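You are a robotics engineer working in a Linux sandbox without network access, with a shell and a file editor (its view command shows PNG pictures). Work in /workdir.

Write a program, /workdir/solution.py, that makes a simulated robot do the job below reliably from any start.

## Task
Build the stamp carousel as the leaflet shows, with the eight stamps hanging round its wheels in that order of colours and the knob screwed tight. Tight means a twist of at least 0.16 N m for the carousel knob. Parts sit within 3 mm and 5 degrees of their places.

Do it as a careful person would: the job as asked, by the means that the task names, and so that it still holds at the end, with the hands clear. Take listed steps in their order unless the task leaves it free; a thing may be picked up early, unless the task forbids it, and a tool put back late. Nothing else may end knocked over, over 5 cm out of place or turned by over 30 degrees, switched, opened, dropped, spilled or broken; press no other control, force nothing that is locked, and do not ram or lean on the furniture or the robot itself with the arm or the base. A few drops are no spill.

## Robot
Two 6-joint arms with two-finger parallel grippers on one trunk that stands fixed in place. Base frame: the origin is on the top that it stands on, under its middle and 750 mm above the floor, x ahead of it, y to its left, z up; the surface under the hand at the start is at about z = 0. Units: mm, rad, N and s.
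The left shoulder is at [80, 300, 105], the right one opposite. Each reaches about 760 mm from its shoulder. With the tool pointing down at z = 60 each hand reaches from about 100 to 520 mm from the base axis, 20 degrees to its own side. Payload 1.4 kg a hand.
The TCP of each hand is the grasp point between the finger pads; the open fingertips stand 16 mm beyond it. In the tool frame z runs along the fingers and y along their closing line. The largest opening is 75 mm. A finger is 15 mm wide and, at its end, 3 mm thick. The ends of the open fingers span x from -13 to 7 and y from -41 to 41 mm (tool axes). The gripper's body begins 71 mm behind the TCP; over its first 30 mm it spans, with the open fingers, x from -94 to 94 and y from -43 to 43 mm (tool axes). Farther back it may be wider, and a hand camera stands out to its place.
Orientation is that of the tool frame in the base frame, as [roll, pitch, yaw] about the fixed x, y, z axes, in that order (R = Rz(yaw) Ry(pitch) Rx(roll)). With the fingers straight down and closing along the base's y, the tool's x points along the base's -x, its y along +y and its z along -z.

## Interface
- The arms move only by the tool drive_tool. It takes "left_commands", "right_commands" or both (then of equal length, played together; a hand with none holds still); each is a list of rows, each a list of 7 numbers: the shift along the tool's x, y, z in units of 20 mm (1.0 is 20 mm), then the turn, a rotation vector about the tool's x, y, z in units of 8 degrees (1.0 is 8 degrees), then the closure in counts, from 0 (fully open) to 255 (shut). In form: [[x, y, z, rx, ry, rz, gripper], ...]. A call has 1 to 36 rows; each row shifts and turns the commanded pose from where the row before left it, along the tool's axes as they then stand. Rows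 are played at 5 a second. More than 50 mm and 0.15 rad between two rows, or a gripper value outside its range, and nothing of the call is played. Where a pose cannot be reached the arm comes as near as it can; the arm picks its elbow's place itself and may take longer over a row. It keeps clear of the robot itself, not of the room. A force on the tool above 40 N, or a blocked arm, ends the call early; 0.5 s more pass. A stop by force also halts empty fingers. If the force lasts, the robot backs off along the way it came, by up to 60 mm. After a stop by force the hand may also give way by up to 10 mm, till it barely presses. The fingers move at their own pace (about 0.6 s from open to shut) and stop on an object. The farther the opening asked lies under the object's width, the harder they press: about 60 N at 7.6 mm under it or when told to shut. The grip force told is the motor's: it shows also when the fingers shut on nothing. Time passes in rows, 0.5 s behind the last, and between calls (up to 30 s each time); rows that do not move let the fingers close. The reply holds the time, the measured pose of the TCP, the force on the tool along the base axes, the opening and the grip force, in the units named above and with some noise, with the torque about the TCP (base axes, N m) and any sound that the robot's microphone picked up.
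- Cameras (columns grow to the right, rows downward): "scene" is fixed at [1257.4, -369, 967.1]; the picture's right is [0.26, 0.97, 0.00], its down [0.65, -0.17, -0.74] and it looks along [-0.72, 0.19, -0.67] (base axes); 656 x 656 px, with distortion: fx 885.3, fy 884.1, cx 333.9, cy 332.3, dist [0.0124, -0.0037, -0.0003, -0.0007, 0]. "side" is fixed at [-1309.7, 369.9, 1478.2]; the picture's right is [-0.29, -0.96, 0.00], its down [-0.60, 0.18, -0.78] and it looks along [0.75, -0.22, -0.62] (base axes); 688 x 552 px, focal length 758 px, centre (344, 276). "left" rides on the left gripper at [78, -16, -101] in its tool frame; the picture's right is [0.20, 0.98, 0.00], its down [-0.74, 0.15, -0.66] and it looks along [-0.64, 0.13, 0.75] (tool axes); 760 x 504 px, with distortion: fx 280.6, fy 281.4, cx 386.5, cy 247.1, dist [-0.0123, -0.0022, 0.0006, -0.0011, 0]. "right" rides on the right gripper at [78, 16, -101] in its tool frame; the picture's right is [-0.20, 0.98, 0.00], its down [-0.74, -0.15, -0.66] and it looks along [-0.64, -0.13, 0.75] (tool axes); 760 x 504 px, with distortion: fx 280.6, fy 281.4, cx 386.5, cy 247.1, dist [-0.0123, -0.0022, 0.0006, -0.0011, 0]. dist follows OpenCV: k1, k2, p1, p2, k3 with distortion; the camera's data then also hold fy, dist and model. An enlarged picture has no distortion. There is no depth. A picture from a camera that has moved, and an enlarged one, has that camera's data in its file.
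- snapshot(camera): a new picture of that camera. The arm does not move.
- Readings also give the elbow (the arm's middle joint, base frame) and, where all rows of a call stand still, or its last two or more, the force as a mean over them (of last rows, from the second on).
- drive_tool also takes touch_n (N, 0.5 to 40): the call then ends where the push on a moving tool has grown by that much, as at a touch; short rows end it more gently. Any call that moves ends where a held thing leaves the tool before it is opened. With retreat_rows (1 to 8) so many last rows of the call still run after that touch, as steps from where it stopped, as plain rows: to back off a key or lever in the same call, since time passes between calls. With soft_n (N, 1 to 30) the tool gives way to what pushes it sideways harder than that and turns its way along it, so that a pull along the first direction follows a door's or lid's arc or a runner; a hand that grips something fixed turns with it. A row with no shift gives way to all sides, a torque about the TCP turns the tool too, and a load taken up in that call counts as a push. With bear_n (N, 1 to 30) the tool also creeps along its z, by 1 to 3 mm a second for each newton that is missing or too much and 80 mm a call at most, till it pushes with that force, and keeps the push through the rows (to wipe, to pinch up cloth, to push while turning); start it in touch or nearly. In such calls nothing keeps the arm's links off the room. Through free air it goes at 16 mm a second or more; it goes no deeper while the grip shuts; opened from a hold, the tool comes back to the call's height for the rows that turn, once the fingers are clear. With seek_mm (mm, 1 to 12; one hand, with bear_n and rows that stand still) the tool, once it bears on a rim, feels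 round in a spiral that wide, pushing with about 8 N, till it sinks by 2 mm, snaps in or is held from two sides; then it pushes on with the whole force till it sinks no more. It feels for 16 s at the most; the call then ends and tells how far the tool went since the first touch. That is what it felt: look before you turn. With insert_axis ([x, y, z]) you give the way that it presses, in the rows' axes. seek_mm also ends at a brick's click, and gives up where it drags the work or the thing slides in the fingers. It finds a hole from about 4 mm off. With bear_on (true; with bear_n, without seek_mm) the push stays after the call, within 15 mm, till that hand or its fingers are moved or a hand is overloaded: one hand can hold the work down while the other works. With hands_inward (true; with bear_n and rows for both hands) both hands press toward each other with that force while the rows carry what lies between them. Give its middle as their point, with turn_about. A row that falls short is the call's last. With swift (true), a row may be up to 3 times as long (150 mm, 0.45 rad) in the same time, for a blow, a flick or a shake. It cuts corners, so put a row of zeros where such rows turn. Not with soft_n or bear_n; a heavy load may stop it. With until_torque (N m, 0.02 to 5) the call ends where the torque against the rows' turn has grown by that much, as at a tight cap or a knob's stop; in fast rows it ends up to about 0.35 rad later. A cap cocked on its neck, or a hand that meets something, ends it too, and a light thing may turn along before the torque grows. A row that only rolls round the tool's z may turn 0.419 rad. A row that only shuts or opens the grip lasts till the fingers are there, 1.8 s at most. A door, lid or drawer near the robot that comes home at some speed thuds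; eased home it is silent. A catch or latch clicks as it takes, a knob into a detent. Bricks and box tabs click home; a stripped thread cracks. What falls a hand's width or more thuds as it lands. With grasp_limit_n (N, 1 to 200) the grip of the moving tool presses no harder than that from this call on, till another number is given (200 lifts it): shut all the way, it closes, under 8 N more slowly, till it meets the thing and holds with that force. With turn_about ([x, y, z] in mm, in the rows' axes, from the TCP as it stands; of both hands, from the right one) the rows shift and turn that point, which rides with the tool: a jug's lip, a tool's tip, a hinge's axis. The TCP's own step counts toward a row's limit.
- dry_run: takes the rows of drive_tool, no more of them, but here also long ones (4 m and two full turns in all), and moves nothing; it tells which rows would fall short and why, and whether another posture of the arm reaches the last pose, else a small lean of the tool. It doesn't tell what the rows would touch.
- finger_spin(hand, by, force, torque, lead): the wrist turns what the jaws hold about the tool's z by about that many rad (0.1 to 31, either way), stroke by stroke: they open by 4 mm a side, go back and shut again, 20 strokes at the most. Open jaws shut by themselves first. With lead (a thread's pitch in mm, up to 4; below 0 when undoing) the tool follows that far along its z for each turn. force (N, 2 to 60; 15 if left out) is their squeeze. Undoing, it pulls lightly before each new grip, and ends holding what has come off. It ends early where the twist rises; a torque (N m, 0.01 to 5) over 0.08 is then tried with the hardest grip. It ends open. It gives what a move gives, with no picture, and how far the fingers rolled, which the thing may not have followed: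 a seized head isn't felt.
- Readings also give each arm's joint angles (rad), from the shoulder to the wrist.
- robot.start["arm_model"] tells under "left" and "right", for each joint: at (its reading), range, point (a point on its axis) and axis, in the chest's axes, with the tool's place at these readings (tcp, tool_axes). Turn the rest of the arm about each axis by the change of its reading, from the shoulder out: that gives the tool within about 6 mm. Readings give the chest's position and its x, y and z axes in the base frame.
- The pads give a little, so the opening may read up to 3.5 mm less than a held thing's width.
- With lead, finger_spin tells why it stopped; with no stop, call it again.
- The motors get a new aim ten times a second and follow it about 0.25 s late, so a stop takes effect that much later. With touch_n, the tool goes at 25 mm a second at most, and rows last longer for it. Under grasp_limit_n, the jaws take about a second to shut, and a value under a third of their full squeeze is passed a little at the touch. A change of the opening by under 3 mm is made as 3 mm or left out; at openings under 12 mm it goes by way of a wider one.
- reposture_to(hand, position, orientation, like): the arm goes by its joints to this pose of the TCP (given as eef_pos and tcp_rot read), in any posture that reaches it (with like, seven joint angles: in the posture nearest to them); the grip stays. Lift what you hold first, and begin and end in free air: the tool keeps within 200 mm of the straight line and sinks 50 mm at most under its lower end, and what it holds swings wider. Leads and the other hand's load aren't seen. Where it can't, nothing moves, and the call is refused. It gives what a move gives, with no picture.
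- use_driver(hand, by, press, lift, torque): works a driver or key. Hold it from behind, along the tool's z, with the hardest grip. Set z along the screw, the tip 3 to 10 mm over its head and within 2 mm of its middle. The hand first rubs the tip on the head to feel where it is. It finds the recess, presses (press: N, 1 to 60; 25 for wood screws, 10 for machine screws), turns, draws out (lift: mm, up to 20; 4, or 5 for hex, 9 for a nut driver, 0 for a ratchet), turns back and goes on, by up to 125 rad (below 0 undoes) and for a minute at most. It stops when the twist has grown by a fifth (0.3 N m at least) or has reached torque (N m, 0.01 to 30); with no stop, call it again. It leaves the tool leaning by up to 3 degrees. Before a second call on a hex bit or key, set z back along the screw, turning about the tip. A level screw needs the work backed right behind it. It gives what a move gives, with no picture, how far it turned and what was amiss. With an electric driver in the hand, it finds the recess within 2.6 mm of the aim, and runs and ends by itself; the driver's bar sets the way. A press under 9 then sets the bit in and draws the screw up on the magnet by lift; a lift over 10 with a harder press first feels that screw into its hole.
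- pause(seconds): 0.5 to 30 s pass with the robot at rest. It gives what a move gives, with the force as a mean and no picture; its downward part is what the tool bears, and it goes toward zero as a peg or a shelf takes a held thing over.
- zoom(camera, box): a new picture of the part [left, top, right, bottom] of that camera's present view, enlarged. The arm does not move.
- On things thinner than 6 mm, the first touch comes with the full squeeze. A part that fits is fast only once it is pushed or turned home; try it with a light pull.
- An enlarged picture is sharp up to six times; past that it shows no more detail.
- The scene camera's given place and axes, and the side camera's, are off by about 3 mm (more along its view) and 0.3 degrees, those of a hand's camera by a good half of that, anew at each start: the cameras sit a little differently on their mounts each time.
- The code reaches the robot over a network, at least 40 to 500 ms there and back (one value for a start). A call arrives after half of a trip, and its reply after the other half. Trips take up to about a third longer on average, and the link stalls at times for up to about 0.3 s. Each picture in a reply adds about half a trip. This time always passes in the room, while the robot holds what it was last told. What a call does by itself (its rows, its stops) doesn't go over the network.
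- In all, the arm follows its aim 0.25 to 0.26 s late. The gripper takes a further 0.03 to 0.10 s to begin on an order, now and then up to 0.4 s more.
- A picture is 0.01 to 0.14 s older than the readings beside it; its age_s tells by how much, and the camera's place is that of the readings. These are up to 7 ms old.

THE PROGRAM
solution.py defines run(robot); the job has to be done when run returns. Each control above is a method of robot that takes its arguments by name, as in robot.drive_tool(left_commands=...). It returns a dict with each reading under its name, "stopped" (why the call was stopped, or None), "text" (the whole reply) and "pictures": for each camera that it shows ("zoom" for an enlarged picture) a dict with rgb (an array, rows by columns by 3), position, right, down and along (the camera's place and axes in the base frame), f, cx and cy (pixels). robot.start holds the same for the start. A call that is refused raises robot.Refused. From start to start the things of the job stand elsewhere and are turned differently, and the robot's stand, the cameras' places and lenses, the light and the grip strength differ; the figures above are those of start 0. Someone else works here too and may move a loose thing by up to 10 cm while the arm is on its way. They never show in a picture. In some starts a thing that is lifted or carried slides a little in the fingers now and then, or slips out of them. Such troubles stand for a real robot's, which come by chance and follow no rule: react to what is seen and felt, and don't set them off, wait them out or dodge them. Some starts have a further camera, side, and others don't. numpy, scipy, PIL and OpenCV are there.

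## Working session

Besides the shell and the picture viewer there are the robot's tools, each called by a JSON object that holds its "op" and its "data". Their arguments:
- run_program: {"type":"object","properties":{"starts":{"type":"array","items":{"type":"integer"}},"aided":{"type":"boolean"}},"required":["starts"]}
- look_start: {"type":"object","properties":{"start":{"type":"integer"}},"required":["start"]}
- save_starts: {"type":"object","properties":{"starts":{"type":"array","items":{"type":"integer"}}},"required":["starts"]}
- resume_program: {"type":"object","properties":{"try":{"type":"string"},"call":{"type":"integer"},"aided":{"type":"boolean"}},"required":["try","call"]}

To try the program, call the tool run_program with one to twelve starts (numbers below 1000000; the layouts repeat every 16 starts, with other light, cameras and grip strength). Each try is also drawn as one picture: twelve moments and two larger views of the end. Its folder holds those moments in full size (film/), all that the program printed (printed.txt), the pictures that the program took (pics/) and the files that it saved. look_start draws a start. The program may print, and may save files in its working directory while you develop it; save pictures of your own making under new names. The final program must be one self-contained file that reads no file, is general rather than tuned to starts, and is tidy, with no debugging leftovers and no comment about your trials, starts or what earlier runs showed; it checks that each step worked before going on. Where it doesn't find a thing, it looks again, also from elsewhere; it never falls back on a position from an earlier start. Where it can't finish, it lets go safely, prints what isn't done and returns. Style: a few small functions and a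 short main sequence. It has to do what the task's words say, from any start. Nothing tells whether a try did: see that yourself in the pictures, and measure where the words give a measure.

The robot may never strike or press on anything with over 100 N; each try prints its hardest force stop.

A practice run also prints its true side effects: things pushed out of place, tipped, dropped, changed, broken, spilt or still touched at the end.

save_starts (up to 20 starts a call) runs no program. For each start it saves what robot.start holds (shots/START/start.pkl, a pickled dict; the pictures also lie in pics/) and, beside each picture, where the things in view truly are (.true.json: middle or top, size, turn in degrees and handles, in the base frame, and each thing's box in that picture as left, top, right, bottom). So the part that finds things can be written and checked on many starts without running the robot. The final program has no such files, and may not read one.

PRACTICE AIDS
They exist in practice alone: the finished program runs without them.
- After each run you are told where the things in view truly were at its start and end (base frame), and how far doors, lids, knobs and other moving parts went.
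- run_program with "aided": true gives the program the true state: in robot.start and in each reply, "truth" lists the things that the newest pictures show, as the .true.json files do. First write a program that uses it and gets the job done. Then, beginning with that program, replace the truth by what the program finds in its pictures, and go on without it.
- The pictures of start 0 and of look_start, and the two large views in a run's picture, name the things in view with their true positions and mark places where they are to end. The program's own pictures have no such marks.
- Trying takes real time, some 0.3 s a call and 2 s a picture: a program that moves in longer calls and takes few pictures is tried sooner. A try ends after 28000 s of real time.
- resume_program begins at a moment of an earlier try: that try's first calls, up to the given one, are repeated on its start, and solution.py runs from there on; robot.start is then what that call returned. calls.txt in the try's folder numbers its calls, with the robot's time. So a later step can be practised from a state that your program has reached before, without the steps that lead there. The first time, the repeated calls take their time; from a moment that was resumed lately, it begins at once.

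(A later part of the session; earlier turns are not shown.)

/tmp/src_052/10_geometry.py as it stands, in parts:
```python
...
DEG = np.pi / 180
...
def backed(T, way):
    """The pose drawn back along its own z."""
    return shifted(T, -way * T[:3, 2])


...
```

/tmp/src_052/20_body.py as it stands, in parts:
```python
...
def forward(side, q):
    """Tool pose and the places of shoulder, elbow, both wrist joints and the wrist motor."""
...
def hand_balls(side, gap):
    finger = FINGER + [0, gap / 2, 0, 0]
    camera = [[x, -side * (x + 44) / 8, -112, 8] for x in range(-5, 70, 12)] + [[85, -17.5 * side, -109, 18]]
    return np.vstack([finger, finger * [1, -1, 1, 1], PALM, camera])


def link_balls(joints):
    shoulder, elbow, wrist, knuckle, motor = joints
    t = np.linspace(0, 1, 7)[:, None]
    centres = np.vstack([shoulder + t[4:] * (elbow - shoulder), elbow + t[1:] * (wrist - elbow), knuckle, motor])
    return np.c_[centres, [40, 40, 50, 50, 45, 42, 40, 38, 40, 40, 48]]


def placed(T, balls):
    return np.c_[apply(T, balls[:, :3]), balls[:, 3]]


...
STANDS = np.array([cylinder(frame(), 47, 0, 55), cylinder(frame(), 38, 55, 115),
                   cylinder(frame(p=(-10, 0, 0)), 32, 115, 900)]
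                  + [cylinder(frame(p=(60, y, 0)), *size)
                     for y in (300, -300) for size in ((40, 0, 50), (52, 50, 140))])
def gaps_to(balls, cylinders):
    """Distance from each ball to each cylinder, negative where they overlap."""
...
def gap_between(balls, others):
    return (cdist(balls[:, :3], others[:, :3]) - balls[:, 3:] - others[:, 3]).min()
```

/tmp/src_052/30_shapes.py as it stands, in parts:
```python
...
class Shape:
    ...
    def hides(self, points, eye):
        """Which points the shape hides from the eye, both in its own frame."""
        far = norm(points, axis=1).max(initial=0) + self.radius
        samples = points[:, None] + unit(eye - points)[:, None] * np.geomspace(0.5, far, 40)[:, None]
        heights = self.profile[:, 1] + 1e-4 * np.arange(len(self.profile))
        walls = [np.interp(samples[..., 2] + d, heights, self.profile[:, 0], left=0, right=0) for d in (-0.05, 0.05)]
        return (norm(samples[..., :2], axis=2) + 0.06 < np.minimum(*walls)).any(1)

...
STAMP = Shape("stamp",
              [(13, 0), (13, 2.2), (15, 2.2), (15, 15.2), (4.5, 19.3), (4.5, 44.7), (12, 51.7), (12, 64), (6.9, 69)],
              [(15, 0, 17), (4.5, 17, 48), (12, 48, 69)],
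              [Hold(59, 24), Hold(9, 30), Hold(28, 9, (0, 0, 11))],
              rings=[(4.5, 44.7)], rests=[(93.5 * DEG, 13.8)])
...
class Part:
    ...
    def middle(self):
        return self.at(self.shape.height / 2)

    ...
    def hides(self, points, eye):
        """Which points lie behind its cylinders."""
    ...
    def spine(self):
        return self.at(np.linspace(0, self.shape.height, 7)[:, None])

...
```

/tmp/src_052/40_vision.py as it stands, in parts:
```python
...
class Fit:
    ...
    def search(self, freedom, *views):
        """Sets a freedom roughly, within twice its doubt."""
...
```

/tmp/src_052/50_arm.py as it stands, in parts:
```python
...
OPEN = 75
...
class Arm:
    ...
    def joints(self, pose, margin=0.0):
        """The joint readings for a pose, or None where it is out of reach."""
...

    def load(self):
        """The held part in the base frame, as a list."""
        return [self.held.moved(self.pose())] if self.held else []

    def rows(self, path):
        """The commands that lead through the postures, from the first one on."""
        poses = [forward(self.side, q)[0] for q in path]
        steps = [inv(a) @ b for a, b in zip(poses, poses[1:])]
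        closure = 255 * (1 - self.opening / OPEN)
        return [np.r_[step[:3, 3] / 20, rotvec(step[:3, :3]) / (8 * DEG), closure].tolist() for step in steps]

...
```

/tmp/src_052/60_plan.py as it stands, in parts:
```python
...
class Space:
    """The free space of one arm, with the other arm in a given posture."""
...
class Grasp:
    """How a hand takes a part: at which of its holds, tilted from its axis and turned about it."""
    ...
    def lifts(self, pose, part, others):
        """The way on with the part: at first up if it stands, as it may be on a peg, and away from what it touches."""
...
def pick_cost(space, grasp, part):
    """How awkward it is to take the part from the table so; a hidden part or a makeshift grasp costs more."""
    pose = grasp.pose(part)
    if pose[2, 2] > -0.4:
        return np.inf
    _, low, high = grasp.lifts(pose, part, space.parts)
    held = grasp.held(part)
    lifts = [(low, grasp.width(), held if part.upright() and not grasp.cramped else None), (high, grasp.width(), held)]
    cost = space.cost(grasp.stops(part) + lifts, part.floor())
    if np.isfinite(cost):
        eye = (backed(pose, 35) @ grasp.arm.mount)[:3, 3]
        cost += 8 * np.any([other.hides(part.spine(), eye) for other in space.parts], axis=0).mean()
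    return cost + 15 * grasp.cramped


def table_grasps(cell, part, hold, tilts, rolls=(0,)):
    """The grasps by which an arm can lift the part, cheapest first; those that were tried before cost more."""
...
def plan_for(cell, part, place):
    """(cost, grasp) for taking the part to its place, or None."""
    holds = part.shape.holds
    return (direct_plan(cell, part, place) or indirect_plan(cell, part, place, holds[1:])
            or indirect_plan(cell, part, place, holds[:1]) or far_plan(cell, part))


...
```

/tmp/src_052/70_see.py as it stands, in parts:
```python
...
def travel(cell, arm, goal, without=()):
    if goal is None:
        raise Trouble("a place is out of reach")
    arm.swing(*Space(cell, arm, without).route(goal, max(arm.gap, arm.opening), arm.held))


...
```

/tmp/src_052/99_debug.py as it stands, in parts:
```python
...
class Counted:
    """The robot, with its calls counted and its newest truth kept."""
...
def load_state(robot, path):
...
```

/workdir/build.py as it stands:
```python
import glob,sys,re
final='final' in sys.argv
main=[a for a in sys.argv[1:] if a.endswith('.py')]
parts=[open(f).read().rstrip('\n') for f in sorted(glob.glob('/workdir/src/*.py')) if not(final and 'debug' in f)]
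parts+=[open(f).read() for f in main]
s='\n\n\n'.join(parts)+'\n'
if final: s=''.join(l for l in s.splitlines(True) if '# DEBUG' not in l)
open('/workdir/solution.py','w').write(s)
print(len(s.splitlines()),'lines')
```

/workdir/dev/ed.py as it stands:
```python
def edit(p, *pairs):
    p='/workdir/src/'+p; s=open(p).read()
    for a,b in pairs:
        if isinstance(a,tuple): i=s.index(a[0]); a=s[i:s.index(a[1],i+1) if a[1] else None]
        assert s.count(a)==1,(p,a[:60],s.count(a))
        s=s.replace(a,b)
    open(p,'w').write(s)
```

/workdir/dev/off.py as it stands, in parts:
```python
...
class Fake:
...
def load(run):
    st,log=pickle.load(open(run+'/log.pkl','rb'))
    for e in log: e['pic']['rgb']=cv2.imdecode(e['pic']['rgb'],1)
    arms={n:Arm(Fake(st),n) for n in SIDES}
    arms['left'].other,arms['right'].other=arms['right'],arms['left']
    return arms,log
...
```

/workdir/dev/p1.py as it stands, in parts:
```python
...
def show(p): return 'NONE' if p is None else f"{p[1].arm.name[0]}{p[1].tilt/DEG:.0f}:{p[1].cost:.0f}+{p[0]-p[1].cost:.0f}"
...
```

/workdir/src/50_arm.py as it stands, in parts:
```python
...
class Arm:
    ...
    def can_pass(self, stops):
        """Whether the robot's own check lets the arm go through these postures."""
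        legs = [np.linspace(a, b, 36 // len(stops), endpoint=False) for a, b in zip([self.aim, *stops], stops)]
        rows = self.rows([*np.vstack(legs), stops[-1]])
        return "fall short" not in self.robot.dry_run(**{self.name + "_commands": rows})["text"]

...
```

View /workdir/runs/052_start3018/film.png

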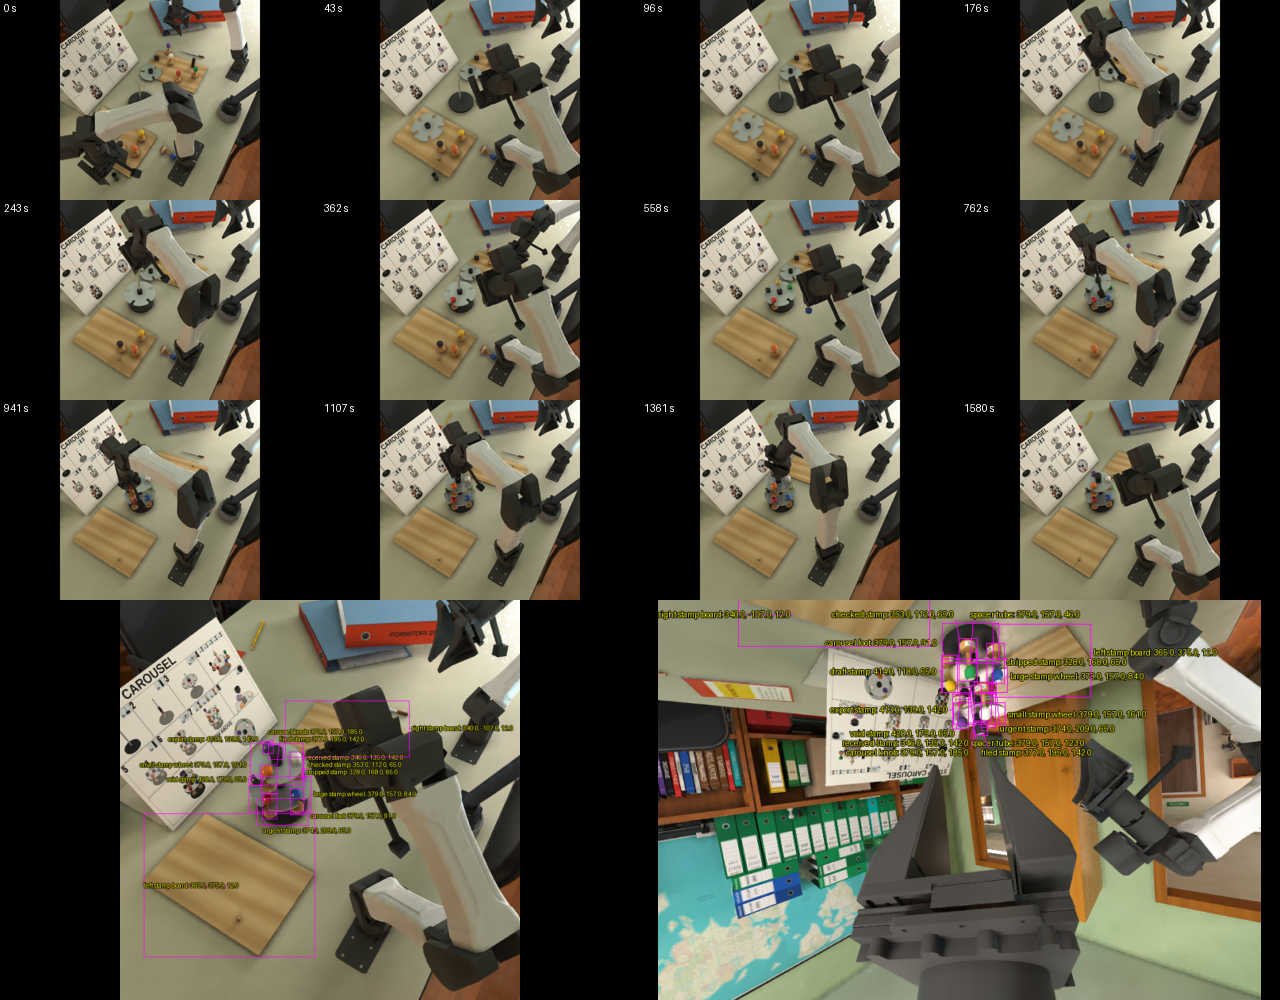

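```bash
cd /workdir && grep -n "^plan\|REFUSED\|^spot\|=== state\|^found" runs/052_start3017/debug.txt | sed -n '1,200p' | grep -A3 "plan blue\|found blue" | cut -c1-170 | head -70; grep -n dry_run runs/052_start3017/calls.txt | sed -n '5,12p' | cut -c1-300; cat src/20_body.py
```

```text
45:found blue [149.06 263.77  36.92] [ 0. -0.  1.] 0.88
46:found yellow [277.98 321.    41.73] [0. 0. 1.] 0.87
47:found black [201.09 344.74  42.17] [0. 0. 1.] 0.82
48:found tube [ 253.15 -243.37   33.98] [ 0. -0.  1.] 0.97
--
209:plan blue 19.12 right (59, 24) 50.0 100.0 False
212:REFUSED
216:plan blue 22.6 right (59, 24) 50.0 120.0 False
220:spot right [0.86] [-3.35  1.9  -0.27] in hand [ 15.48   1.72 107.47] [0.82 0.77]
222:REFUSED
226:plan black 26.79 left (59, 24) 30.0 50.0 False
--
257:plan blue 20.11 right (59, 24) 50.0 100.0 False
261:spot right [0.86] [-2.57  2.01  3.66] in hand [ 14.14   3.26 104.23] [0.8]
263:REFUSED
267:plan blue 21.15 right (59, 24) 50.0 120.0 False
271:spot right [0.86] [-1.2  -0.71 -0.88] in hand [ 20.58   0.99 106.17] [0.85]
273:REFUSED
277:plan blue 28.54 right (59, 24) 50.0 80.0 False
280:REFUSED
284:plan blue 39.33 right (59, 24) 50.0 110.0 False
287:REFUSED
291:plan blue 46.23 right (59, 24) 50.0 90.0 False
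294:REFUSED
298:plan blue 51.32 right (59, 24) 53.3 70.0 True
301:REFUSED
305:plan blue 56.81 right (59, 24) 41.7 120.0 True
309:spot right [0.91] [ 0.02 -1.18 -0.23] in hand [17.64  0.11 86.08] [0.89]
311:REFUSED
315:plan blue 62.2 right (59, 24) 50.0 70.0 False
318:REFUSED
322:plan blue 65.74 right (59, 24) 40.0 100.0 True
325:REFUSED
329:plan blue 77.7 right (59, 24) 40.0 80.0 True
332:REFUSED
336:plan blue 96.31 right (59, 24) 53.3 60.0 True
339:REFUSED
343:plan blue 101.39 right (59, 24) 33.3 90.0 True
346:REFUSED
350:plan blue 65.88 right (59, 24) 60.0 120.0 False
354:spot right [0.84] [0.3  1.89 0.98] in hand [ 19.    -2.94 101.29] [0.83]
356:REFUSED
360:plan blue 69.42 right (59, 24) 60.0 90.0 False
363:REFUSED
367:plan blue 90.16 right (59, 24) 61.7 100.0 True
370:REFUSED
374:plan blue 92.84 right (59, 24) 45.0 130.0 True
378:spot right [0.87] [-1.09 -1.99 -0.86] in hand [22.86  4.05 87.73] [0.92]
381:spot right [0.81] [ 0.43 -0.39  0.  ] in hand [18.75 -1.02 59.86] [0.86]
383:spot right [0.85] [-0.3   0.07  0.3 ] in hand [18.3   0.83 29.4 ] [0.89]
149:149 264.9 s dry_run
152:152 267.4 s dry_run
205:205 325.2 s dry_run
208:208 329.4 s dry_run
254:254 384.9 s dry_run
257:257 388.1 s dry_run
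302:302 437.2 s dry_run
307:307 452.6 s dry_run
# ---------------------------------------------------------------- the robot's body

SIDES = {"left": 1, "right": -1}
LOW = np.array([-2.58, -1.536, 0.26, -1.536, -1.536, -2.059])
HIGH = np.array([2.58, 2.059, 3.054, 1.536, 1.536, 2.059])
UPPER_ARM, FOREARM, WRIST_LINK = 264, np.array([245, 0, 60]), 74
WRIST_TO_TCP = np.array([44, 0, 166.3])
FLANGE = rot(np.pi / 2 * Y)


def shoulder_axis(side):
    return np.array([60.0, 300 * side, 105])


def forward(side, q):
    """Tool pose and the places of shoulder, elbow, both wrist joints and the wrist motor."""
    yaw = rot(q[0] * Z)
    pitches = [yaw @ rot(a * Y) for a in np.cumsum(q[1:4]) - [0, np.pi / 2, np.pi / 2]]
    shoulder = shoulder_axis(side) + 20 * yaw[:, 0]
    elbow = shoulder + UPPER_ARM * pitches[0][:, 2]
    wrist = elbow + pitches[1] @ FOREARM
    knuckle = wrist + WRIST_LINK * pitches[2][:, 0]
    R = pitches[2] @ rot(-q[4] * Z) @ rot(q[5] * X) @ FLANGE
    return frame(R, knuckle + R @ WRIST_TO_TCP), [shoulder, elbow, wrist, knuckle, knuckle + 68 * pitches[2][:, 2]]


def inverse(side, T):
    """The joint angles, limits aside, that bring the tool to a pose; the arm is stretched out if it is too short."""
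    knuckle = T[:3, 3] - T[:3, :3] @ WRIST_TO_TCP - shoulder_axis(side)
    yaw = bearing(knuckle)
    M = rot(-yaw * Z) @ T[:3, :3] @ FLANGE.T
    pitch = (np.arctan2(-M[2, 0], M[0, 0]) + 2) % (2 * np.pi) - 2
    out = norm(knuckle[:2]) - 20 - WRIST_LINK * np.cos(pitch)
    up = knuckle[2] + WRIST_LINK * np.sin(pitch)
    fore = norm(FOREARM)
    cosine = (out ** 2 + up ** 2 - UPPER_ARM ** 2 - fore ** 2) / (2 * UPPER_ARM * fore)
    cosine = np.clip(cosine, -1, 1)
    bend = np.arccos(cosine)
    shoulder = np.arctan2(out, up) - np.arctan2(fore * np.sin(bend), UPPER_ARM + fore * cosine)
    elbow = bend + np.arctan2(FOREARM[2], FOREARM[0])
    return np.array([yaw, shoulder, elbow, pitch - shoulder - elbow + np.pi / 2,
                     -np.arcsin(np.clip(M[1, 0], -1, 1)), np.arctan2(-M[1, 2], M[1, 1])])


def finger_balls():
    """One finger as balls [x, y, z, radius] in the tool frame, y counted from its pad."""
    rows = [(14, 3.5, -7), (8, 4, -12), (1, 4.5, -19), (-7, 5.5, -26), (-15, 7, -33),
            (-24, 12, -41), (-36, 17, -60), (-50, 23, -94), (-69, 23, -94)]
    return np.array([[x, t / 2, z, t / 2] for z, t, far in rows
                     for x in np.linspace(7 - t / 2, far + t / 2, int((7 - far - t) / max(5, t)) + 2)])


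FINGER = finger_balls()
PALM = np.array([[x, y, -79, 15] for x in (-8, -26, -44, -62, -79) for y in (-28, -10, 10, 28)]
                + [[-44, 0, z, 32] for z in (-110, -140, -170)] + [[-82, 0, -104, 22]])


def hand_balls(side, gap):
    finger = FINGER + [0, gap / 2, 0, 0]
    camera = [[x, -side * (x + 44) / 8, -112, 8] for x in range(-5, 70, 12)] + [[85, -17.5 * side, -109, 18]]
    return np.vstack([finger, finger * [1, -1, 1, 1], PALM, camera])


def link_balls(joints):
    shoulder, elbow, wrist, knuckle, motor = joints
    t = np.linspace(0, 1, 7)[:, None]
    centres = np.vstack([shoulder + t[4:] * (elbow - shoulder), elbow + t[1:] * (wrist - elbow), knuckle, motor])
    return np.c_[centres, [40, 40, 50, 50, 45, 42, 40, 38, 40, 40, 48]]


def placed(T, balls):
    return np.c_[apply(T, balls[:, :3]), balls[:, 3]]


def cylinder(T, radius, bottom, top):
    """A cylinder along the z of pose T, as [centre, axis, radius, half length]."""
    return [*apply(T, [0, 0, (bottom + top) / 2]), *T[:3, 2], radius, (top - bottom) / 2]


STANDS = np.array([cylinder(frame(), 47, 0, 55), cylinder(frame(), 38, 55, 115),
                   cylinder(frame(p=(-10, 0, 0)), 32, 115, 900)]
                  + [cylinder(frame(p=(60, y, 0)), *size)
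                     for y in (300, -300) for size in ((40, 0, 50), (52, 50, 140))])


def gaps_to(balls, cylinders):
    """Distance from each ball to each cylinder, negative where they overlap."""
    offset = balls[:, None, :3] - cylinders[:, :3]
    along = (offset * cylinders[:, 3:6]).sum(2)
    radial = np.sqrt(np.maximum((offset ** 2).sum(2) - along ** 2, 0)) - cylinders[:, 6]
    axial = abs(along) - cylinders[:, 7]
    inside = np.minimum(np.maximum(radial, axial), 0)
    return np.hypot(np.maximum(radial, 0), np.maximum(axial, 0)) + inside - balls[:, 3:]


def gap_between(balls, others):
    return (cdist(balls[:, :3], others[:, :3]) - balls[:, 3:] - others[:, 3]).min()
```

```bash
cd /workdir && grep -n "=== state" runs/052_start3017/debug.txt | head -8; sed -n 255,275p runs/052_start3017/debug.txt | cut -c1-200; cat src/10_geometry.py | sed -n 1,110p | grep -n "def \|^import\|^from" ; cat dev/p1.py | head -60
```

```text
51:=== state 01 call 60 time 70.7 105.3 real 137
83:=== state 02 call 107 time 187.4 168.4 real 230
112:=== state 03 call 148 time 234.9 168.4 real 287
143:=== state 04 call 203 time 234.9 311.7 real 539
177:=== state 05 call 253 time 377.5 352.1 real 614
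208:=== state 06 call 300 time 427.7 352.1 real 675
256:=== state 07 call 358 time 519.2 461.9 real 774
407:=== state 08 call 492 time 881.3 909.8 real 1375
route left 1 55.23
=== state 07 call 358 time 519.2 461.9 real 774
plan blue 20.11 right (59, 24) 50.0 100.0 False
route left 1 67.55
route right 1 79.78
route right 1 79.78
spot right [0.86] [-2.57  2.01  3.66] in hand [ 14.14   3.26 104.23] [0.8]
route right 1 78.66
REFUSED
route right 1 78.66
route right 1 88.06
route left 1 67.55
plan blue 21.15 right (59, 24) 50.0 120.0 False
route left 1 67.55
route right 1 43.78
route right 1 43.78
spot right [0.86] [-1.2  -0.71 -0.88] in hand [ 20.58   0.99 106.17] [0.85]
route right 1 43.78
REFUSED
route right 1 43.78
route right 1 88.06
5:from collections import Counter
6:from contextlib import contextmanager, suppress
7:from copy import copy
8:from dataclasses import dataclass, replace
9:from functools import cache
10:from itertools import compress, cycle, groupby, product
12:import cv2
13:import numpy as np
14:from numpy.linalg import inv, norm
15:from scipy.linalg import block_diag
16:from scipy.ndimage import gaussian_filter1d, maximum_filter
17:from scipy.optimize import least_squares, linear_sum_assignment
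18:from scipy.spatial import ConvexHull
19:from scipy.spatial.distance import cdist
31:def rot(vector):
35:def rotvec(matrix):
39:def euler(R):
44:def unit(v):
48:def frame(R=np.eye(3), p=(0, 0, 0)):
54:def apply(T, points):
58:def shifted(T, by):
62:def twist(x, centre):
68:def spun(T, angle):
73:def backed(T, way):
78:def between(A, B, t):
83:def likeness(A, B):
88:def bearing(v):
92:def level(angle):
96:def tool(p, heading, tilt):
from off import *
import off
st=pickle.load(open('../shots/0/start.pkl','rb'))
def mk(s):
    c=Cell(Fake(st)); P=layout(s); c.built=[p for p in P if p.shape is FOOT]; c.loose=[p for p in P if p.shape is not FOOT]; c.note_places()
    for a in c.arms: a.perch=a.q=a.aim=perch_for(a,c.built[0])
    return c
def show(p): return 'NONE' if p is None else f"{p[1].arm.name[0]}{p[1].tilt/DEG:.0f}:{p[1].cost:.0f}+{p[0]-p[1].cost:.0f}"
if __name__=='__main__':
  for s in range(int(sys.argv[1]),16,2):
    c=mk(s); t=time.time(); out=f"{s} "+str([(a.perch/DEG).round().astype(int).tolist()[:4] for a in c.arms])
    for sh,h in ((TUBE,16),(LARGE_WHEEL,71),(TUBE,93),(SMALL_WHEEL,148),(KNOB,178)):
        pl=OnRod(c,h); opts=[(direct_plan(c,p,pl),p) for p in c.loose if p.shape is sh]
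        out+=' | '+' '.join(show(o) for o,p in opts)
        p=min(opts,key=lambda o:o[0][0] if o[0] else 1e9)[1]; c.loose.remove(p); p.pose=pl.seat(); c.built.append(p)
        if sh is SMALL_WHEEL: c.loose=[p for p in c.loose if p.shape is not STAMP]
    print(out,round(time.time()-t),flush=True)
```

```bash
cd /workdir && cat > dev/r_dry.py <<'EOF'
def run(robot):
    robot = Counted(robot, 358)
    cell = load_state(robot, "/workdir/runs/052_start3017/state_07.pkl")
    left, right = cell.arms
    travel(cell, left, left.away)
    part = [p for p in cell.loose if p.name == "blue"][0]
    part.pose[:3, 3] = [151, 260, 0]
    log = []
    for tilt, turn in product(range(20, 70, 10), range(50, 170, 10)):
        g = Grasp(right, STAMP.holds[0], tilt * DEG, turn * DEG)
        pose = g.pose(part)
        stops = [right.joints(p, -0.02) for p in (backed(pose, 80), backed(pose, -3))]
        if any(q is None for q in stops):
            continue
        legs = [np.linspace(right.aim, stops[0], 10, endpoint=False), np.linspace(stops[0], stops[1], 21)]
        path = np.vstack(legs)
        text = robot.dry_run(right_commands=right.rows(list(path)))["text"]
        log.append((tilt, turn, path, text))
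    pickle.dump((log, left.q, right.offsets, right.shift), open("dry.pkl", "wb"))
EOF
python3 build.py dev/r_dry.py
```

```text
2164 lines
```

{"op": "resume_program", "data": {"try": "052_start3017", "call": 358}}

```text
start 3017: the program ran to its end; ended at 525 s after 37 calls; force stops 0; side effects: none; picture: runs/053_start3017/film.png
truly, at the start (base frame, mm): carousel foot middle [324.0, 116.0, 91.0], turned -80.0 degrees; spacer tube middle [202.0, 434.0, 28.0], turned 103.0 degrees; large stamp wheel middle [393.0, 308.0, 19.0], turned -93.0 degrees; urgent stamp middle [273.0, -106.0, 43.0], turned -86.0 degrees; shipped stamp middle [151.0, 260.0, 35.0], turned 127.0 degrees; checked stamp middle [213.0, -175.0, 43.0], turned -86.0 degrees; draft stamp middle [279.0, 314.0, 43.0], turned -93.0 degrees; void stamp middle [204.0, 338.0, 43.0], turned 137.0 degrees; spacer tube middle [252.0, -237.0, 36.0], turned -86.0 degrees; small stamp wheel middle [440.0, -204.0, 19.0], turned -5.0 degrees; filed stamp middle [236.0, 249.0, 43.0], turned 29.0 degrees; received stamp middle [463.0, -92.0, 43.0], turned 41.0 degrees; export stamp middle [366.0, -115.0, 43.0], turned 85.0 degrees; carousel knob middle [342.0, -239.0, 20.0], turned -86.0 degrees; left stamp board middle [324.0, 312.0, 12.0], turned -93.0 degrees; ballpoint pen middle [271.0, -320.0, 4.0], turned -172.0 degrees
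truly, at the end (base frame, mm): carousel foot middle [324.0, 116.0, 91.0], turned -80.0 degrees; spacer tube middle [202.0, 434.0, 28.0], turned 103.0 degrees; large stamp wheel middle [325.0, 115.0, 84.0], turned -147.0 degrees; urgent stamp middle [321.0, 63.0, 65.0], turned -60.0 degrees; shipped stamp middle [151.0, 260.0, 35.0], turned 127.0 degrees; checked stamp middle [357.0, 156.0, 65.0], turned -52.0 degrees; draft stamp middle [296.0, 159.0, 65.0], turned -167.0 degrees; void stamp middle [275.0, 102.0, 65.0], turned 101.0 degrees; spacer tube middle [325.0, 116.0, 46.0], turned -102.0 degrees; small stamp wheel middle [440.0, -204.0, 19.0], turned -5.0 degrees; filed stamp middle [236.0, 249.0, 43.0], turned 29.0 degrees; received stamp middle [463.0, -92.0, 43.0], turned 41.0 degrees; export stamp middle [366.0, -115.0, 43.0], turned 85.0 degrees; carousel knob middle [342.0, -238.0, 20.0], turned -86.0 degrees; left stamp board middle [324.0, 312.0, 12.0], turned -93.0 degrees; right stamp board middle [322.0, -168.0, 12.0], turned -86.0 degrees
```

```bash
cd /workdir/dev && cat > q20.py <<'EOF'
from off import *
import re
log,lq,offs,shift=pickle.load(open('../runs/053_start3017/dry.pkl','rb'))
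print(offs/DEG,shift,lq/DEG)
print(log[0][3]); print([l[3] for l in log if 'fall short' in l[3]][0])
lb=link_balls(forward(1,lq)[1])
for tilt,turn,path,text in log:
    m=re.search(r'[Rr]ows? (\d+)',text)
    bad='fall short' in text
    i=int(m.group(1)) if (m and bad) else len(path)-1
    q=path[min(i,len(path)-1)]
    T,j=forward(-1,q)
    b=np.vstack([placed(T,hand_balls(-1,75)),link_balls(j)])
    g=gaps_to(b,STANDS)
    k=np.unravel_index(g.argmin(),g.shape)
    print(tilt,turn,'BAD' if bad else 'ok ',i,'gap to stands',g.min(0).round(0),'ball',b[k[0]].round(0), 'links',round(gap_between(b,lb)), re.sub(r'\s+',' ',text)[:110] if bad else '')
EOF
python3 q20.py 2>&1 | cut -c1-260
```

```text
[-0.08  0.67  0.04  2.36  0.78 -0.55] [12.06 -0.17  3.04] [ 45.47 -37.64 101.53  82.2    0.36   0.67]
right hand would fall short: row 14, 15, 16, 17, 18, 19, 20, 21, 22, 23, 24, 25, 26, 27, 28, 29, 30 (row 14: the arm would meet the other arm; short by 4.0 mm and 0.0 rad; no clear posture reaches the last pose from here; it does with the tool turned by [0.297
right hand would fall short: row 14, 15, 16, 17, 18, 19, 20, 21, 22, 23, 24, 25, 26, 27, 28, 29, 30 (row 14: the arm would meet the other arm; short by 4.0 mm and 0.0 rad; no clear posture reaches the last pose from here; it does with the tool turned by [0.297
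30 50 BAD 14 gap to stands [145. 112.  10.  64. -15. 161.  90.] ball [ 89. 274. 125.   2.] links 7 right hand would fall short: row 14, 15, 16, 17, 18, 19, 20, 21, 22, 23, 24, 25, 26, 27, 28, 29, 30 (row 14: t
30 60 BAD 20 gap to stands [128. 105.  21.  43. -13. 164.  89.] ball [ 95. 276. 130.   4.] links 33 right hand would fall short: row 20, 21, 22, 23, 24, 25, 26, 27, 28, 29, 30 (row 20: the arm would meet the ot
30 70 BAD 23 gap to stands [122. 104.  28.  32. -14. 165.  89.] ball [ 93. 271. 128.   6.] links 49 right hand would fall short: row 23, 24, 25, 26, 27, 28, 29, 30 (row 23: the arm would meet the other arm; sho
30 80 BAD 25 gap to stands [124. 110.  33.  26. -16. 164.  89.] ball [ 98. 282. 130.   6.] links 58 right hand would fall short: row 25, 26, 27, 28, 29, 30 (row 25: the arm would meet the other arm; short by 5.
30 90 BAD 26 gap to stands [133. 123.  37.  24. -15. 164.  89.] ball [ 96. 276. 126.   6.] links 68 right hand would fall short: row 26, 27, 28, 29, 30 (row 26: the arm would meet the other arm; short by 5.0 mm
30 100 BAD 27 gap to stands [147. 123.  41.  24. -12. 162.  90.] ball [ 95. 270. 122.   6.] links 65 right hand would fall short: row 27, 28, 29, 30 (row 27: the arm would meet the other arm; short by 3.0 mm and
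30 110 BAD 29 gap to stands [148. 110.  44.  19. -16. 158.  91.] ball [ 90. 272. 133.   8.] links 64 right hand would fall short: row 29, 30 (row 29: the arm would meet the other arm; short by 6.0 mm and 0.0 rad
40 50 BAD 10 gap to stands [117.  86.  -4.  71. -10. 176.  89.] ball [ 80. 261. 129.   2.] links -20 right hand would fall short: row 10, 11, 12, 18, 19, 20, 21, 22, 23, 24, 25, 26, 27, 28, 29, 30 (row 10: the a
40 60 BAD 21 gap to stands [101.  88.  16.  37. -14. 174.  89.] ball [ 86. 265. 132.   6.] links 22 right hand would fall short: row 21, 22, 23, 24, 25, 26, 27, 28, 29, 30 (row 21: the arm would meet the other 
40 70 BAD 25 gap to stands [ 99.  94.  29.  25. -14. 174.  89.] ball [ 96. 278. 132.   6.] links 38 right hand would fall short: row 25, 26, 27, 28, 29, 30 (row 25: the arm would meet the other arm; short by 4.
40 80 BAD 27 gap to stands [105. 104.  37.  19. -14. 173.  89.] ball [ 93. 267. 134.   8.] links 53 right hand would fall short: row 27, 28, 29, 30 (row 27: the arm would meet the other arm; short by 4.0 mm and
40 90 BAD 29 gap to stands [118. 120.  43.  14. -13. 172.  89.] ball [ 96. 273. 118.   6.] links 67 right hand would fall short: row 29, 30 (row 29: the arm would meet the other arm; short by 4.0 mm and 0.0 rad
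40 100 BAD 30 gap to stands [134. 139.  50.  13. -15. 170.  89.] ball [ 92. 270. 134.   8.] links 65 right hand would fall short: row 30 (row 30: the arm would meet the other arm; short by 4.0 mm and 0.0 rad; no
40 110 ok  30 gap to stands [155. 148.  55.  17. -11. 169.  89.] ball [ 92. 262. 133.   8.] links 63 
40 120 ok  30 gap to stands [176. 140.  58.  21.  -3. 166.  89.] ball [ 94. 254. 132.   8.] links 64 
40 130 ok  30 gap to stands [161. 127.  62.  26.   4. 161.  90.] ball [ 97. 247. 131.   8.] links 66 
50 50 BAD 9 gap to stands [ 98.  55.   2. 104.  32. 185.  94.] ball [ 61.  12. 349.  38.] links 6 right hand would fall short: row 9, 10 (row 9: the arm would meet the other arm; short by 6.0 mm and 0.0 rad; 
50 60 BAD 22 gap to stands [ 82.  83.  11.  32. -13. 179.  90.] ball [ 85. 263. 132.   6.] links 11 right hand would fall short: row 22, 23, 24, 25, 26, 27, 28, 29, 30 (row 22: the arm would meet the other arm;
50 70 BAD 27 gap to stands [ 88.  94.  25.  19. -14. 178.  90.] ball [ 89. 264. 133.   8.] links 31 right hand would fall short: row 27, 28, 29, 30 (row 27: the arm would meet the other arm; short by 4.0 mm and
50 80 BAD 30 gap to stands [ 99. 107.  37.  10. -13. 176.  89.] ball [ 96. 274. 116.   6.] links 50 right hand would fall short: row 30 (row 30: the arm would meet the other arm; short by 4.0 mm and 0.0 rad; no
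50 90 ok  30 gap to stands [111. 119.  48.  11. -12. 176.  89.] ball [ 94. 266. 136.   8.] links 63 
50 100 ok  30 gap to stands [129. 137.  58.  14.  -6. 175.  89.] ball [ 94. 258. 136.   8.] links 63 
50 110 ok  30 gap to stands [150. 154.  65.  19.  -1. 174.  89.] ball [ 98. 264.  68.   2.] links 66 
50 120 ok  30 gap to stands [174. 158.  72.  23.   5. 171.  89.] ball [100. 257.  67.   2.] links 70 
50 130 ok  30 gap to stands [184. 150.  74.  28.  11. 167.  89.] ball [103. 251.  66.   2.] links 74 
50 140 ok  30 gap to stands [164. 131.  78.  33.  18. 160.  90.] ball [107. 246.  64.   2.] links 79 
60 50 BAD 10 gap to stands [ 61.  61. -33.  54.   1. 184.  93.] ball [ 26.   9. 287.  38.] links -21 right hand would fall short: row 10 (row 10: the arm would meet the other arm; short by 34.0 mm and 0.035 rad;
60 60 BAD 23 gap to stands [ 75.  84.   2.  28. -12. 181.  91.] ball [ 94. 276.  89.   2.] links 13 right hand would fall short: row 23, 24, 25, 26, 27, 28, 29, 30 (row 23: the arm would meet the other arm; sho
60 70 BAD 30 gap to stands [ 95.  95.  24.  12. -13. 178.  90.] ball [ 95. 272. 117.   6.] links 33 right hand would fall short: row 30 (row 30: the arm would meet the other arm; short by 4.0 mm and 0.0 rad; no
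60 80 ok  30 gap to stands [ 99. 101.  39.  12. -10. 179.  90.] ball [ 92. 262. 137.   8.] links 56 
60 90 ok  30 gap to stands [111. 112.  52.  13.  -9. 179.  90.] ball [ 99. 277.  72.   2.] links 62 
60 100 ok  30 gap to stands [128. 126.  64.  15.  -5. 178.  90.] ball [ 98. 270.  71.   2.] links 67 
60 110 ok  30 gap to stands [150. 140.  75.  19.  -0. 176.  89.] ball [ 98. 263.  70.   2.] links 73 
60 120 ok  30 gap to stands [174. 151.  82.  24.   6. 174.  89.] ball [100. 256.  69.   2.] links 77 
60 130 ok  30 gap to stands [183. 159.  85.  30.  13. 170.  89.] ball [103. 249.  68.   2.] links 84 
60 140 ok  30 gap to stands [180. 147.  88.  35.  19. 164.  89.] ball [107. 244.  66.   2.] links 91 
```

```bash
cd /workdir && cat > dev/r_dry.py <<'EOF'
def run(robot):
    robot = Counted(robot, 358)
    cell = load_state(robot, "/workdir/runs/052_start3017/state_07.pkl")
    left, right = cell.arms
    part = [p for p in cell.loose if p.name == "blue"][0]
    part.pose[:3, 3] = [147, 264, 0]
    log = []
    for yaw in (10, 45, 80):
        travel(cell, left, np.r_[yaw * DEG, left.away[1:]])
        for tilt, turn in product((40, 50, 60), range(90, 150, 10)):
            g = Grasp(right, STAMP.holds[0], tilt * DEG, turn * DEG)
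            pose = g.pose(part)
            stops = [right.joints(p, -0.02) for p in (backed(pose, 80), backed(pose, -3), g.lifts(pose, part, [])[-1])]
            if any(q is None for q in stops):
                continue
            legs = [np.linspace(right.aim, stops[0], 6, endpoint=False), np.linspace(stops[0], stops[1], 15, endpoint=False), np.linspace(stops[1], stops[2], 15)]
            path = np.vstack(legs)
            text = robot.dry_run(right_commands=right.rows(list(path)))["text"]
            log.append((yaw, tilt, turn, path, text, left.q))
    pickle.dump((log, left.q, right.offsets, right.shift), open("dry.pkl", "wb"))
EOF
python3 build.py dev/r_dry.py
```

```text
2165 lines
```

{"op": "resume_program", "data": {"try": "052_start3017", "call": 358}}

```text
start 3017: the program ran to its end; ended at 529 s after 48 calls; force stops 0; side effects: none; picture: runs/054_start3017/film.png
truly, at the start (base frame, mm): carousel foot middle [324.0, 116.0, 91.0], turned -80.0 degrees; spacer tube middle [202.0, 434.0, 28.0], turned 103.0 degrees; large stamp wheel middle [393.0, 308.0, 19.0], turned -93.0 degrees; urgent stamp middle [273.0, -106.0, 43.0], turned -86.0 degrees; shipped stamp middle [151.0, 260.0, 35.0], turned 127.0 degrees; checked stamp middle [213.0, -175.0, 43.0], turned -86.0 degrees; draft stamp middle [279.0, 314.0, 43.0], turned -93.0 degrees; void stamp middle [204.0, 338.0, 43.0], turned 137.0 degrees; spacer tube middle [252.0, -237.0, 36.0], turned -86.0 degrees; small stamp wheel middle [440.0, -204.0, 19.0], turned -5.0 degrees; filed stamp middle [236.0, 249.0, 43.0], turned 29.0 degrees; received stamp middle [463.0, -92.0, 43.0], turned 41.0 degrees; export stamp middle [366.0, -115.0, 43.0], turned 85.0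 degrees; carousel knob middle [342.0, -239.0, 20.0], turned -86.0 degrees; left stamp board middle [324.0, 312.0, 12.0], turned -93.0 degrees; ballpoint pen middle [271.0, -320.0, 4.0], turned -172.0 degrees
truly, at the end (base frame, mm): carousel foot middle [324.0, 116.0, 91.0], turned -80.0 degrees; spacer tube middle [202.0, 434.0, 28.0], turned 103.0 degrees; large stamp wheel middle [325.0, 115.0, 84.0], turned -147.0 degrees; urgent stamp middle [321.0, 63.0, 65.0], turned -60.0 degrees; shipped stamp middle [151.0, 260.0, 35.0], turned 127.0 degrees; checked stamp middle [357.0, 156.0, 65.0], turned -52.0 degrees; draft stamp middle [296.0, 159.0, 65.0], turned -167.0 degrees; void stamp middle [275.0, 102.0, 65.0], turned 101.0 degrees; spacer tube middle [325.0, 116.0, 46.0], turned -102.0 degrees; small stamp wheel middle [440.0, -204.0, 19.0], turned -5.0 degrees; filed stamp middle [236.0, 249.0, 43.0], turned 29.0 degrees; received stamp middle [463.0, -92.0, 43.0], turned 41.0 degrees; export stamp middle [366.0, -115.0, 43.0], turned 85.0 degrees; carousel knob middle [342.0, -238.0, 20.0], turned -86.0 degrees; right stamp board middle [322.0, -168.0, 12.0], turned -86.0 degrees; ballpoint pen middle [271.0, -320.0, 4.0], turned -172.0 degrees
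```

```bash
cd /workdir/dev && cat > q20.py <<'EOF'
from off import *
import re
log,lq,offs,shift=pickle.load(open('../runs/054_start3017/dry.pkl','rb'))
for yaw,tilt,turn,path,text,lq in log:
    bad='fall short' in text
    m=re.search(r'fall short: row ([\d, ]+)',text)
    rows=[int(x) for x in m.group(1).replace(',',' ').split()] if bad else []
    gs=[]
    for q in path[[21,23,25,27,29,31,33,35]]:
        T,j=forward(-1,q)
        b=np.vstack([placed(T,hand_balls(-1,75)),link_balls(j)])
        gs.append(gaps_to(b,STANDS[4:5]).min())
    print(yaw,tilt,turn,(rows[0],rows[-1]) if bad else 'ok',np.array(gs).round(0).astype(int), re.findall(r'short by ([\d.]+) mm',text))
EOF
python3 q20.py 2>&1 | cut -c1-260
```

```text
10 40 90 (18, 31) [-20 -16 -13 -10  -8  -1  12  27] ['8.0']
10 40 100 (19, 28) [-16 -13  -9  -5  -2   3  17  31] ['6.0']
10 40 110 (20, 26) [-15  -7  -3   1   5   9  22  36] ['5.0']
10 40 120 (21, 35) [-9 -1  2  6 10 15 27 41] ['3.0']
10 50 90 (19, 35) [-15 -13 -11  -8  -5   1  12  26] ['5.0']
10 50 100 (21, 30) [-12  -9  -6  -2   2   7  18  31] ['8.0']
10 50 110 ok [-7 -3  0  5  9 14 24 37] []
10 50 120 ok [-1  3  7 12 16 22 30 43] []
10 50 130 ok [ 6  9 13 18 23 28 36 48] []
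10 60 90 (21, 35) [-14 -12  -9  -6  -2   3  13  25] ['8.0']
10 60 100 (22, 35) [-11  -8  -4   1   5  10  20  32] ['6.0']
10 60 110 ok [-6 -2  3  8 13 18 27 39] []
10 60 120 ok [ 0  5 10 15 20 26 34 45] []
10 60 130 ok [ 7 12 17 22 27 33 40 51] []
10 60 140 ok [14 18 23 28 33 39 46 56] []
45 40 90 (18, 30) [-20 -16 -13 -10  -8  -1  12  27] ['5.0']
45 40 100 (19, 27) [-16 -13  -9  -5  -2   3  17  31] ['3.0']
45 40 110 (20, 25) [-15  -7  -3   1   5   9  22  36] ['4.0']
45 40 120 (21, 22) [-9 -1  2  6 10 15 27 41] ['3.0']
45 50 90 (19, 30) [-15 -13 -11  -8  -5   1  12  26] ['4.0']
45 50 100 (21, 27) [-12  -9  -6  -2   2   7  18  31] ['8.0']
45 50 110 (22, 22) [-7 -3  0  5  9 14 24 37] ['5.0']
45 50 120 ok [-1  3  7 12 16 22 30 43] []
45 50 130 ok [ 6  9 13 18 23 28 36 48] []
45 60 90 (20, 30) [-14 -12  -9  -6  -2   3  13  25] ['6.0']
45 60 100 (21, 30) [-11  -8  -4   1   5  10  20  32] ['4.0']
45 60 110 ok [-6 -2  3  8 13 18 27 39] []
45 60 120 ok [ 0  5 10 15 20 26 34 45] []
45 60 130 ok [ 7 12 17 22 27 33 40 51] []
45 60 140 ok [14 18 23 28 33 39 46 56] []
80 40 90 (6, 35) [-20 -16 -13 -10  -8  -1  12  27] ['19.0']
80 40 100 (26, 35) [-16 -13  -9  -5  -2   3  17  31] ['7.0']
80 40 110 (20, 35) [-15  -7  -3   1   5   9  22  36] ['6.0']
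80 40 120 (20, 22) [-9 -1  2  6 10 15 27 41] ['8.0']
80 50 90 (31, 35) [-15 -13 -11  -8  -5   1  12  26] ['10.0']
80 50 100 ok [-12  -9  -6  -2   2   7  18  31] []
80 50 110 ok [-7 -3  0  5  9 14 24 37] []
80 50 120 ok [-1  3  7 12 16 22 30 43] []
80 50 130 ok [ 6  9 13 18 23 28 36 48] []
80 60 90 (33, 35) [-14 -12  -9  -6  -2   3  13  25] ['4.0']
80 60 100 ok [-11  -8  -4   1   5  10  20  32] []
80 60 110 ok [-6 -2  3  8 13 18 27 39] []
80 60 120 ok [ 0  5 10 15 20 26 34 45] []
80 60 130 ok [ 7 12 17 22 27 33 40 51] []
80 60 140 ok [14 18 23 28 33 39 46 56] []
```

```bash
cd /workdir && cat > /tmp/e1.py <<'EOF'
import sys; sys.path.insert(0,'/workdir/dev')
from ed import edit
edit('60_plan.py',
 ('''        cost += 8 * np.any([other.hides(part.spine(), eye) for other in space.parts], axis=0).mean()
''','''        cost += 8 * np.any([other.hides(part.spine(), eye) for other in space.parts], axis=0).mean()
        cost += 3 * max(0, 4 - grasp.arm.told_room(pose))
'''))
edit('50_arm.py',
 ('''    def load(self):
''','''    def told_room(self, pose):
        """How far the open hand is from the arms' bases by the raw readings, which the robot's own check goes by."""
        told = forward(self.side, self.joints(pose))[0]
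        return gaps_to(placed(told, hand_balls(self.side, OPEN)), STANDS[3:]).min()

    def load(self):
'''))
EOF
python3 /tmp/e1.py; python3 build.py; grep -n "=== state\|^plan blue\|REFUSED" runs/052_start3018/debug.txt | sed -n 5,18p; cd dev; cat > q21.py <<'EOF'
from p1 import *
for run,stt in (('052_start3017','07'),('052_start3018','07')):
    c=load_state(Fake(st),f'../runs/{run}/state_{stt}.pkl')
    part=[p for p in c.loose if p.name=='blue'][0]
    print(run,part.middle())
    for k in range(5):
        t=time.time(); p=plan_for(c,part,c.slots['blue']); g=p[1]
        print(show(p),g.hold.height,g.turn/DEG,g.cramped,'told room',round(g.arm.told_room(g.pose(part)),1),round(time.time()-t,1))
        c.tried.append(g.pose(part))
EOF
python3 q21.py
```

```text
2148 lines
175:=== state 05 call 260 time 330.5 396.3 real 630
206:=== state 06 call 311 time 457.1 396.3 real 700
241:=== state 07 call 365 time 516.1 396.3 real 768
242:plan blue 45.89 left (9, 30) -120.0 -179.76 False
244:REFUSED
246:plan blue 58.91 left (9, 30) -120.0 -187.76 False
248:REFUSED
250:plan blue 65.47 left (9, 30) -120.0 -171.76 False
252:REFUSED
254:plan blue 78.22 left (9, 30) -130.0 -187.76 True
297:=== state 08 call 448 time 595.3 636.6 real 926
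337:=== state 09 call 511 time 713.9 678.2 real 1029
365:=== state 10 call 558 time 772.0 678.2 real 1097
396:=== state 11 call 609 time 772.0 841.0 real 1192
052_start3017 [151.29 263.21  36.71]
r50:10+11 59 119.99999999999999 False told room 4.4 2.9
r50:30+11 59 119.99999999999999 False told room 4.4 3.0
r53:46+9 59 110.0 True told room 1.6 3.0
r50:53+11 59 90.0 False told room -10.2 3.0
r53:67+9 59 100.0 True told room -4.0 3.1
052_start3018 [137.29 317.71  14.37]
l-120:16+29 9 -179.76272021053268 False told room 12.2 3.8
l-120:30+29 9 -187.76272021053268 False told room 12.9 3.6
l-120:37+29 9 -171.76272021053265 False told room 14.7 3.9
l-130:49+30 9 -187.76272021053268 True told room 40.0 3.8
l-115:53+29 9 -163.76272021053268 False told room 9.1 3.8
```

```bash
cd /workdir/dev; cat > q21.py <<'EOF'
from p1 import *
c=load_state(Fake(st),f'../runs/052_start3017/state_07.pkl')
part=[p for p in c.loose if p.name=='blue'][0]
pl=c.slots['blue']
for g in table_grasps(c,part,STAMP.holds[0],pl.tilts)[:25]:
    print(g.arm.name,round(g.tilt/DEG),round(g.turn/DEG),g.cramped,round(g.cost,1),round(g.arm.told_room(g.pose(part)),1))
arm=c.arms[1]; sp=Space(c,arm,[part],(arm.other.away,OPEN))
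for tilt in (40,50):
  for turn in (120,130,140):
    g=Grasp(arm,STAMP.holds[0],tilt*DEG,turn*DEG); sp.least=None
    print(tilt,turn,pick_cost(sp,g,part),sp.least,[None if (q:=arm.joints(p,-1)) is None else (q/DEG).round().tolist() for p in (g.pose(part),backed(g.pose(part),80))])
EOF
python3 q21.py
```

```text
right 50 120 False 10.1 4.4
right 50 120 True 23.8 7.4
right 52 120 True 24.1 7.7
right 53 120 True 24.3 8.0
right 50 110 False 26.5 -1.7
right 53 110 True 27.9 1.6
right 43 120 True 28.2 2.7
right 52 110 True 28.9 1.3
right 50 110 True 30.1 1.1
right 42 120 True 35.9 0.6
right 50 100 False 41.9 -7.0
right 53 100 True 45.1 -4.0
right 40 120 True 45.9 -1.7
right 52 100 True 46.1 -4.2
right 50 100 True 47.2 -4.4
right 43 110 True 50.3 -4.8
right 50 90 False 52.4 -10.2
right 43 100 True 57.1 -6.6
right 42 110 True 57.4 -6.8
right 53 90 True 59.2 -8.3
right 52 90 True 60.1 -8.5
right 42 100 True 60.6 -7.3
right 40 110 False 60.7 -11.0
right 50 90 True 61.1 -8.6
right 40 110 True 62.8 -8.0
40 120 inf None [[76.0, 48.0, 54.0, 43.0, -28.0, -35.0], [72.0, 39.0, 56.0, 52.0, -30.0, -40.0]]
40 130 inf None [[75.0, 55.0, 42.0, 55.0, -33.0, -46.0], [70.0, 49.0, 37.0, 68.0, -35.0, -52.0]]
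40 140 inf None [[75.0, 69.0, 14.0, 75.0, -37.0, -58.0], [69.0, 62.0, 14.0, 86.0, -39.0, -65.0]]
50 120 10.139370562531923 (np.float64(13.715165667890233), np.float64(0.20399378695226317)) [[74.0, 41.0, 72.0, 24.0, -35.0, -32.0], [68.0, 30.0, 78.0, 33.0, -38.0, -38.0]]
50 130 inf None [[73.0, 46.0, 62.0, 36.0, -42.0, -44.0], [66.0, 39.0, 62.0, 48.0, -45.0, -51.0]]
50 140 inf None [[72.0, 56.0, 43.0, 54.0, -47.0, -57.0], [65.0, 55.0, 32.0, 72.0, -49.0, -66.0]]
```

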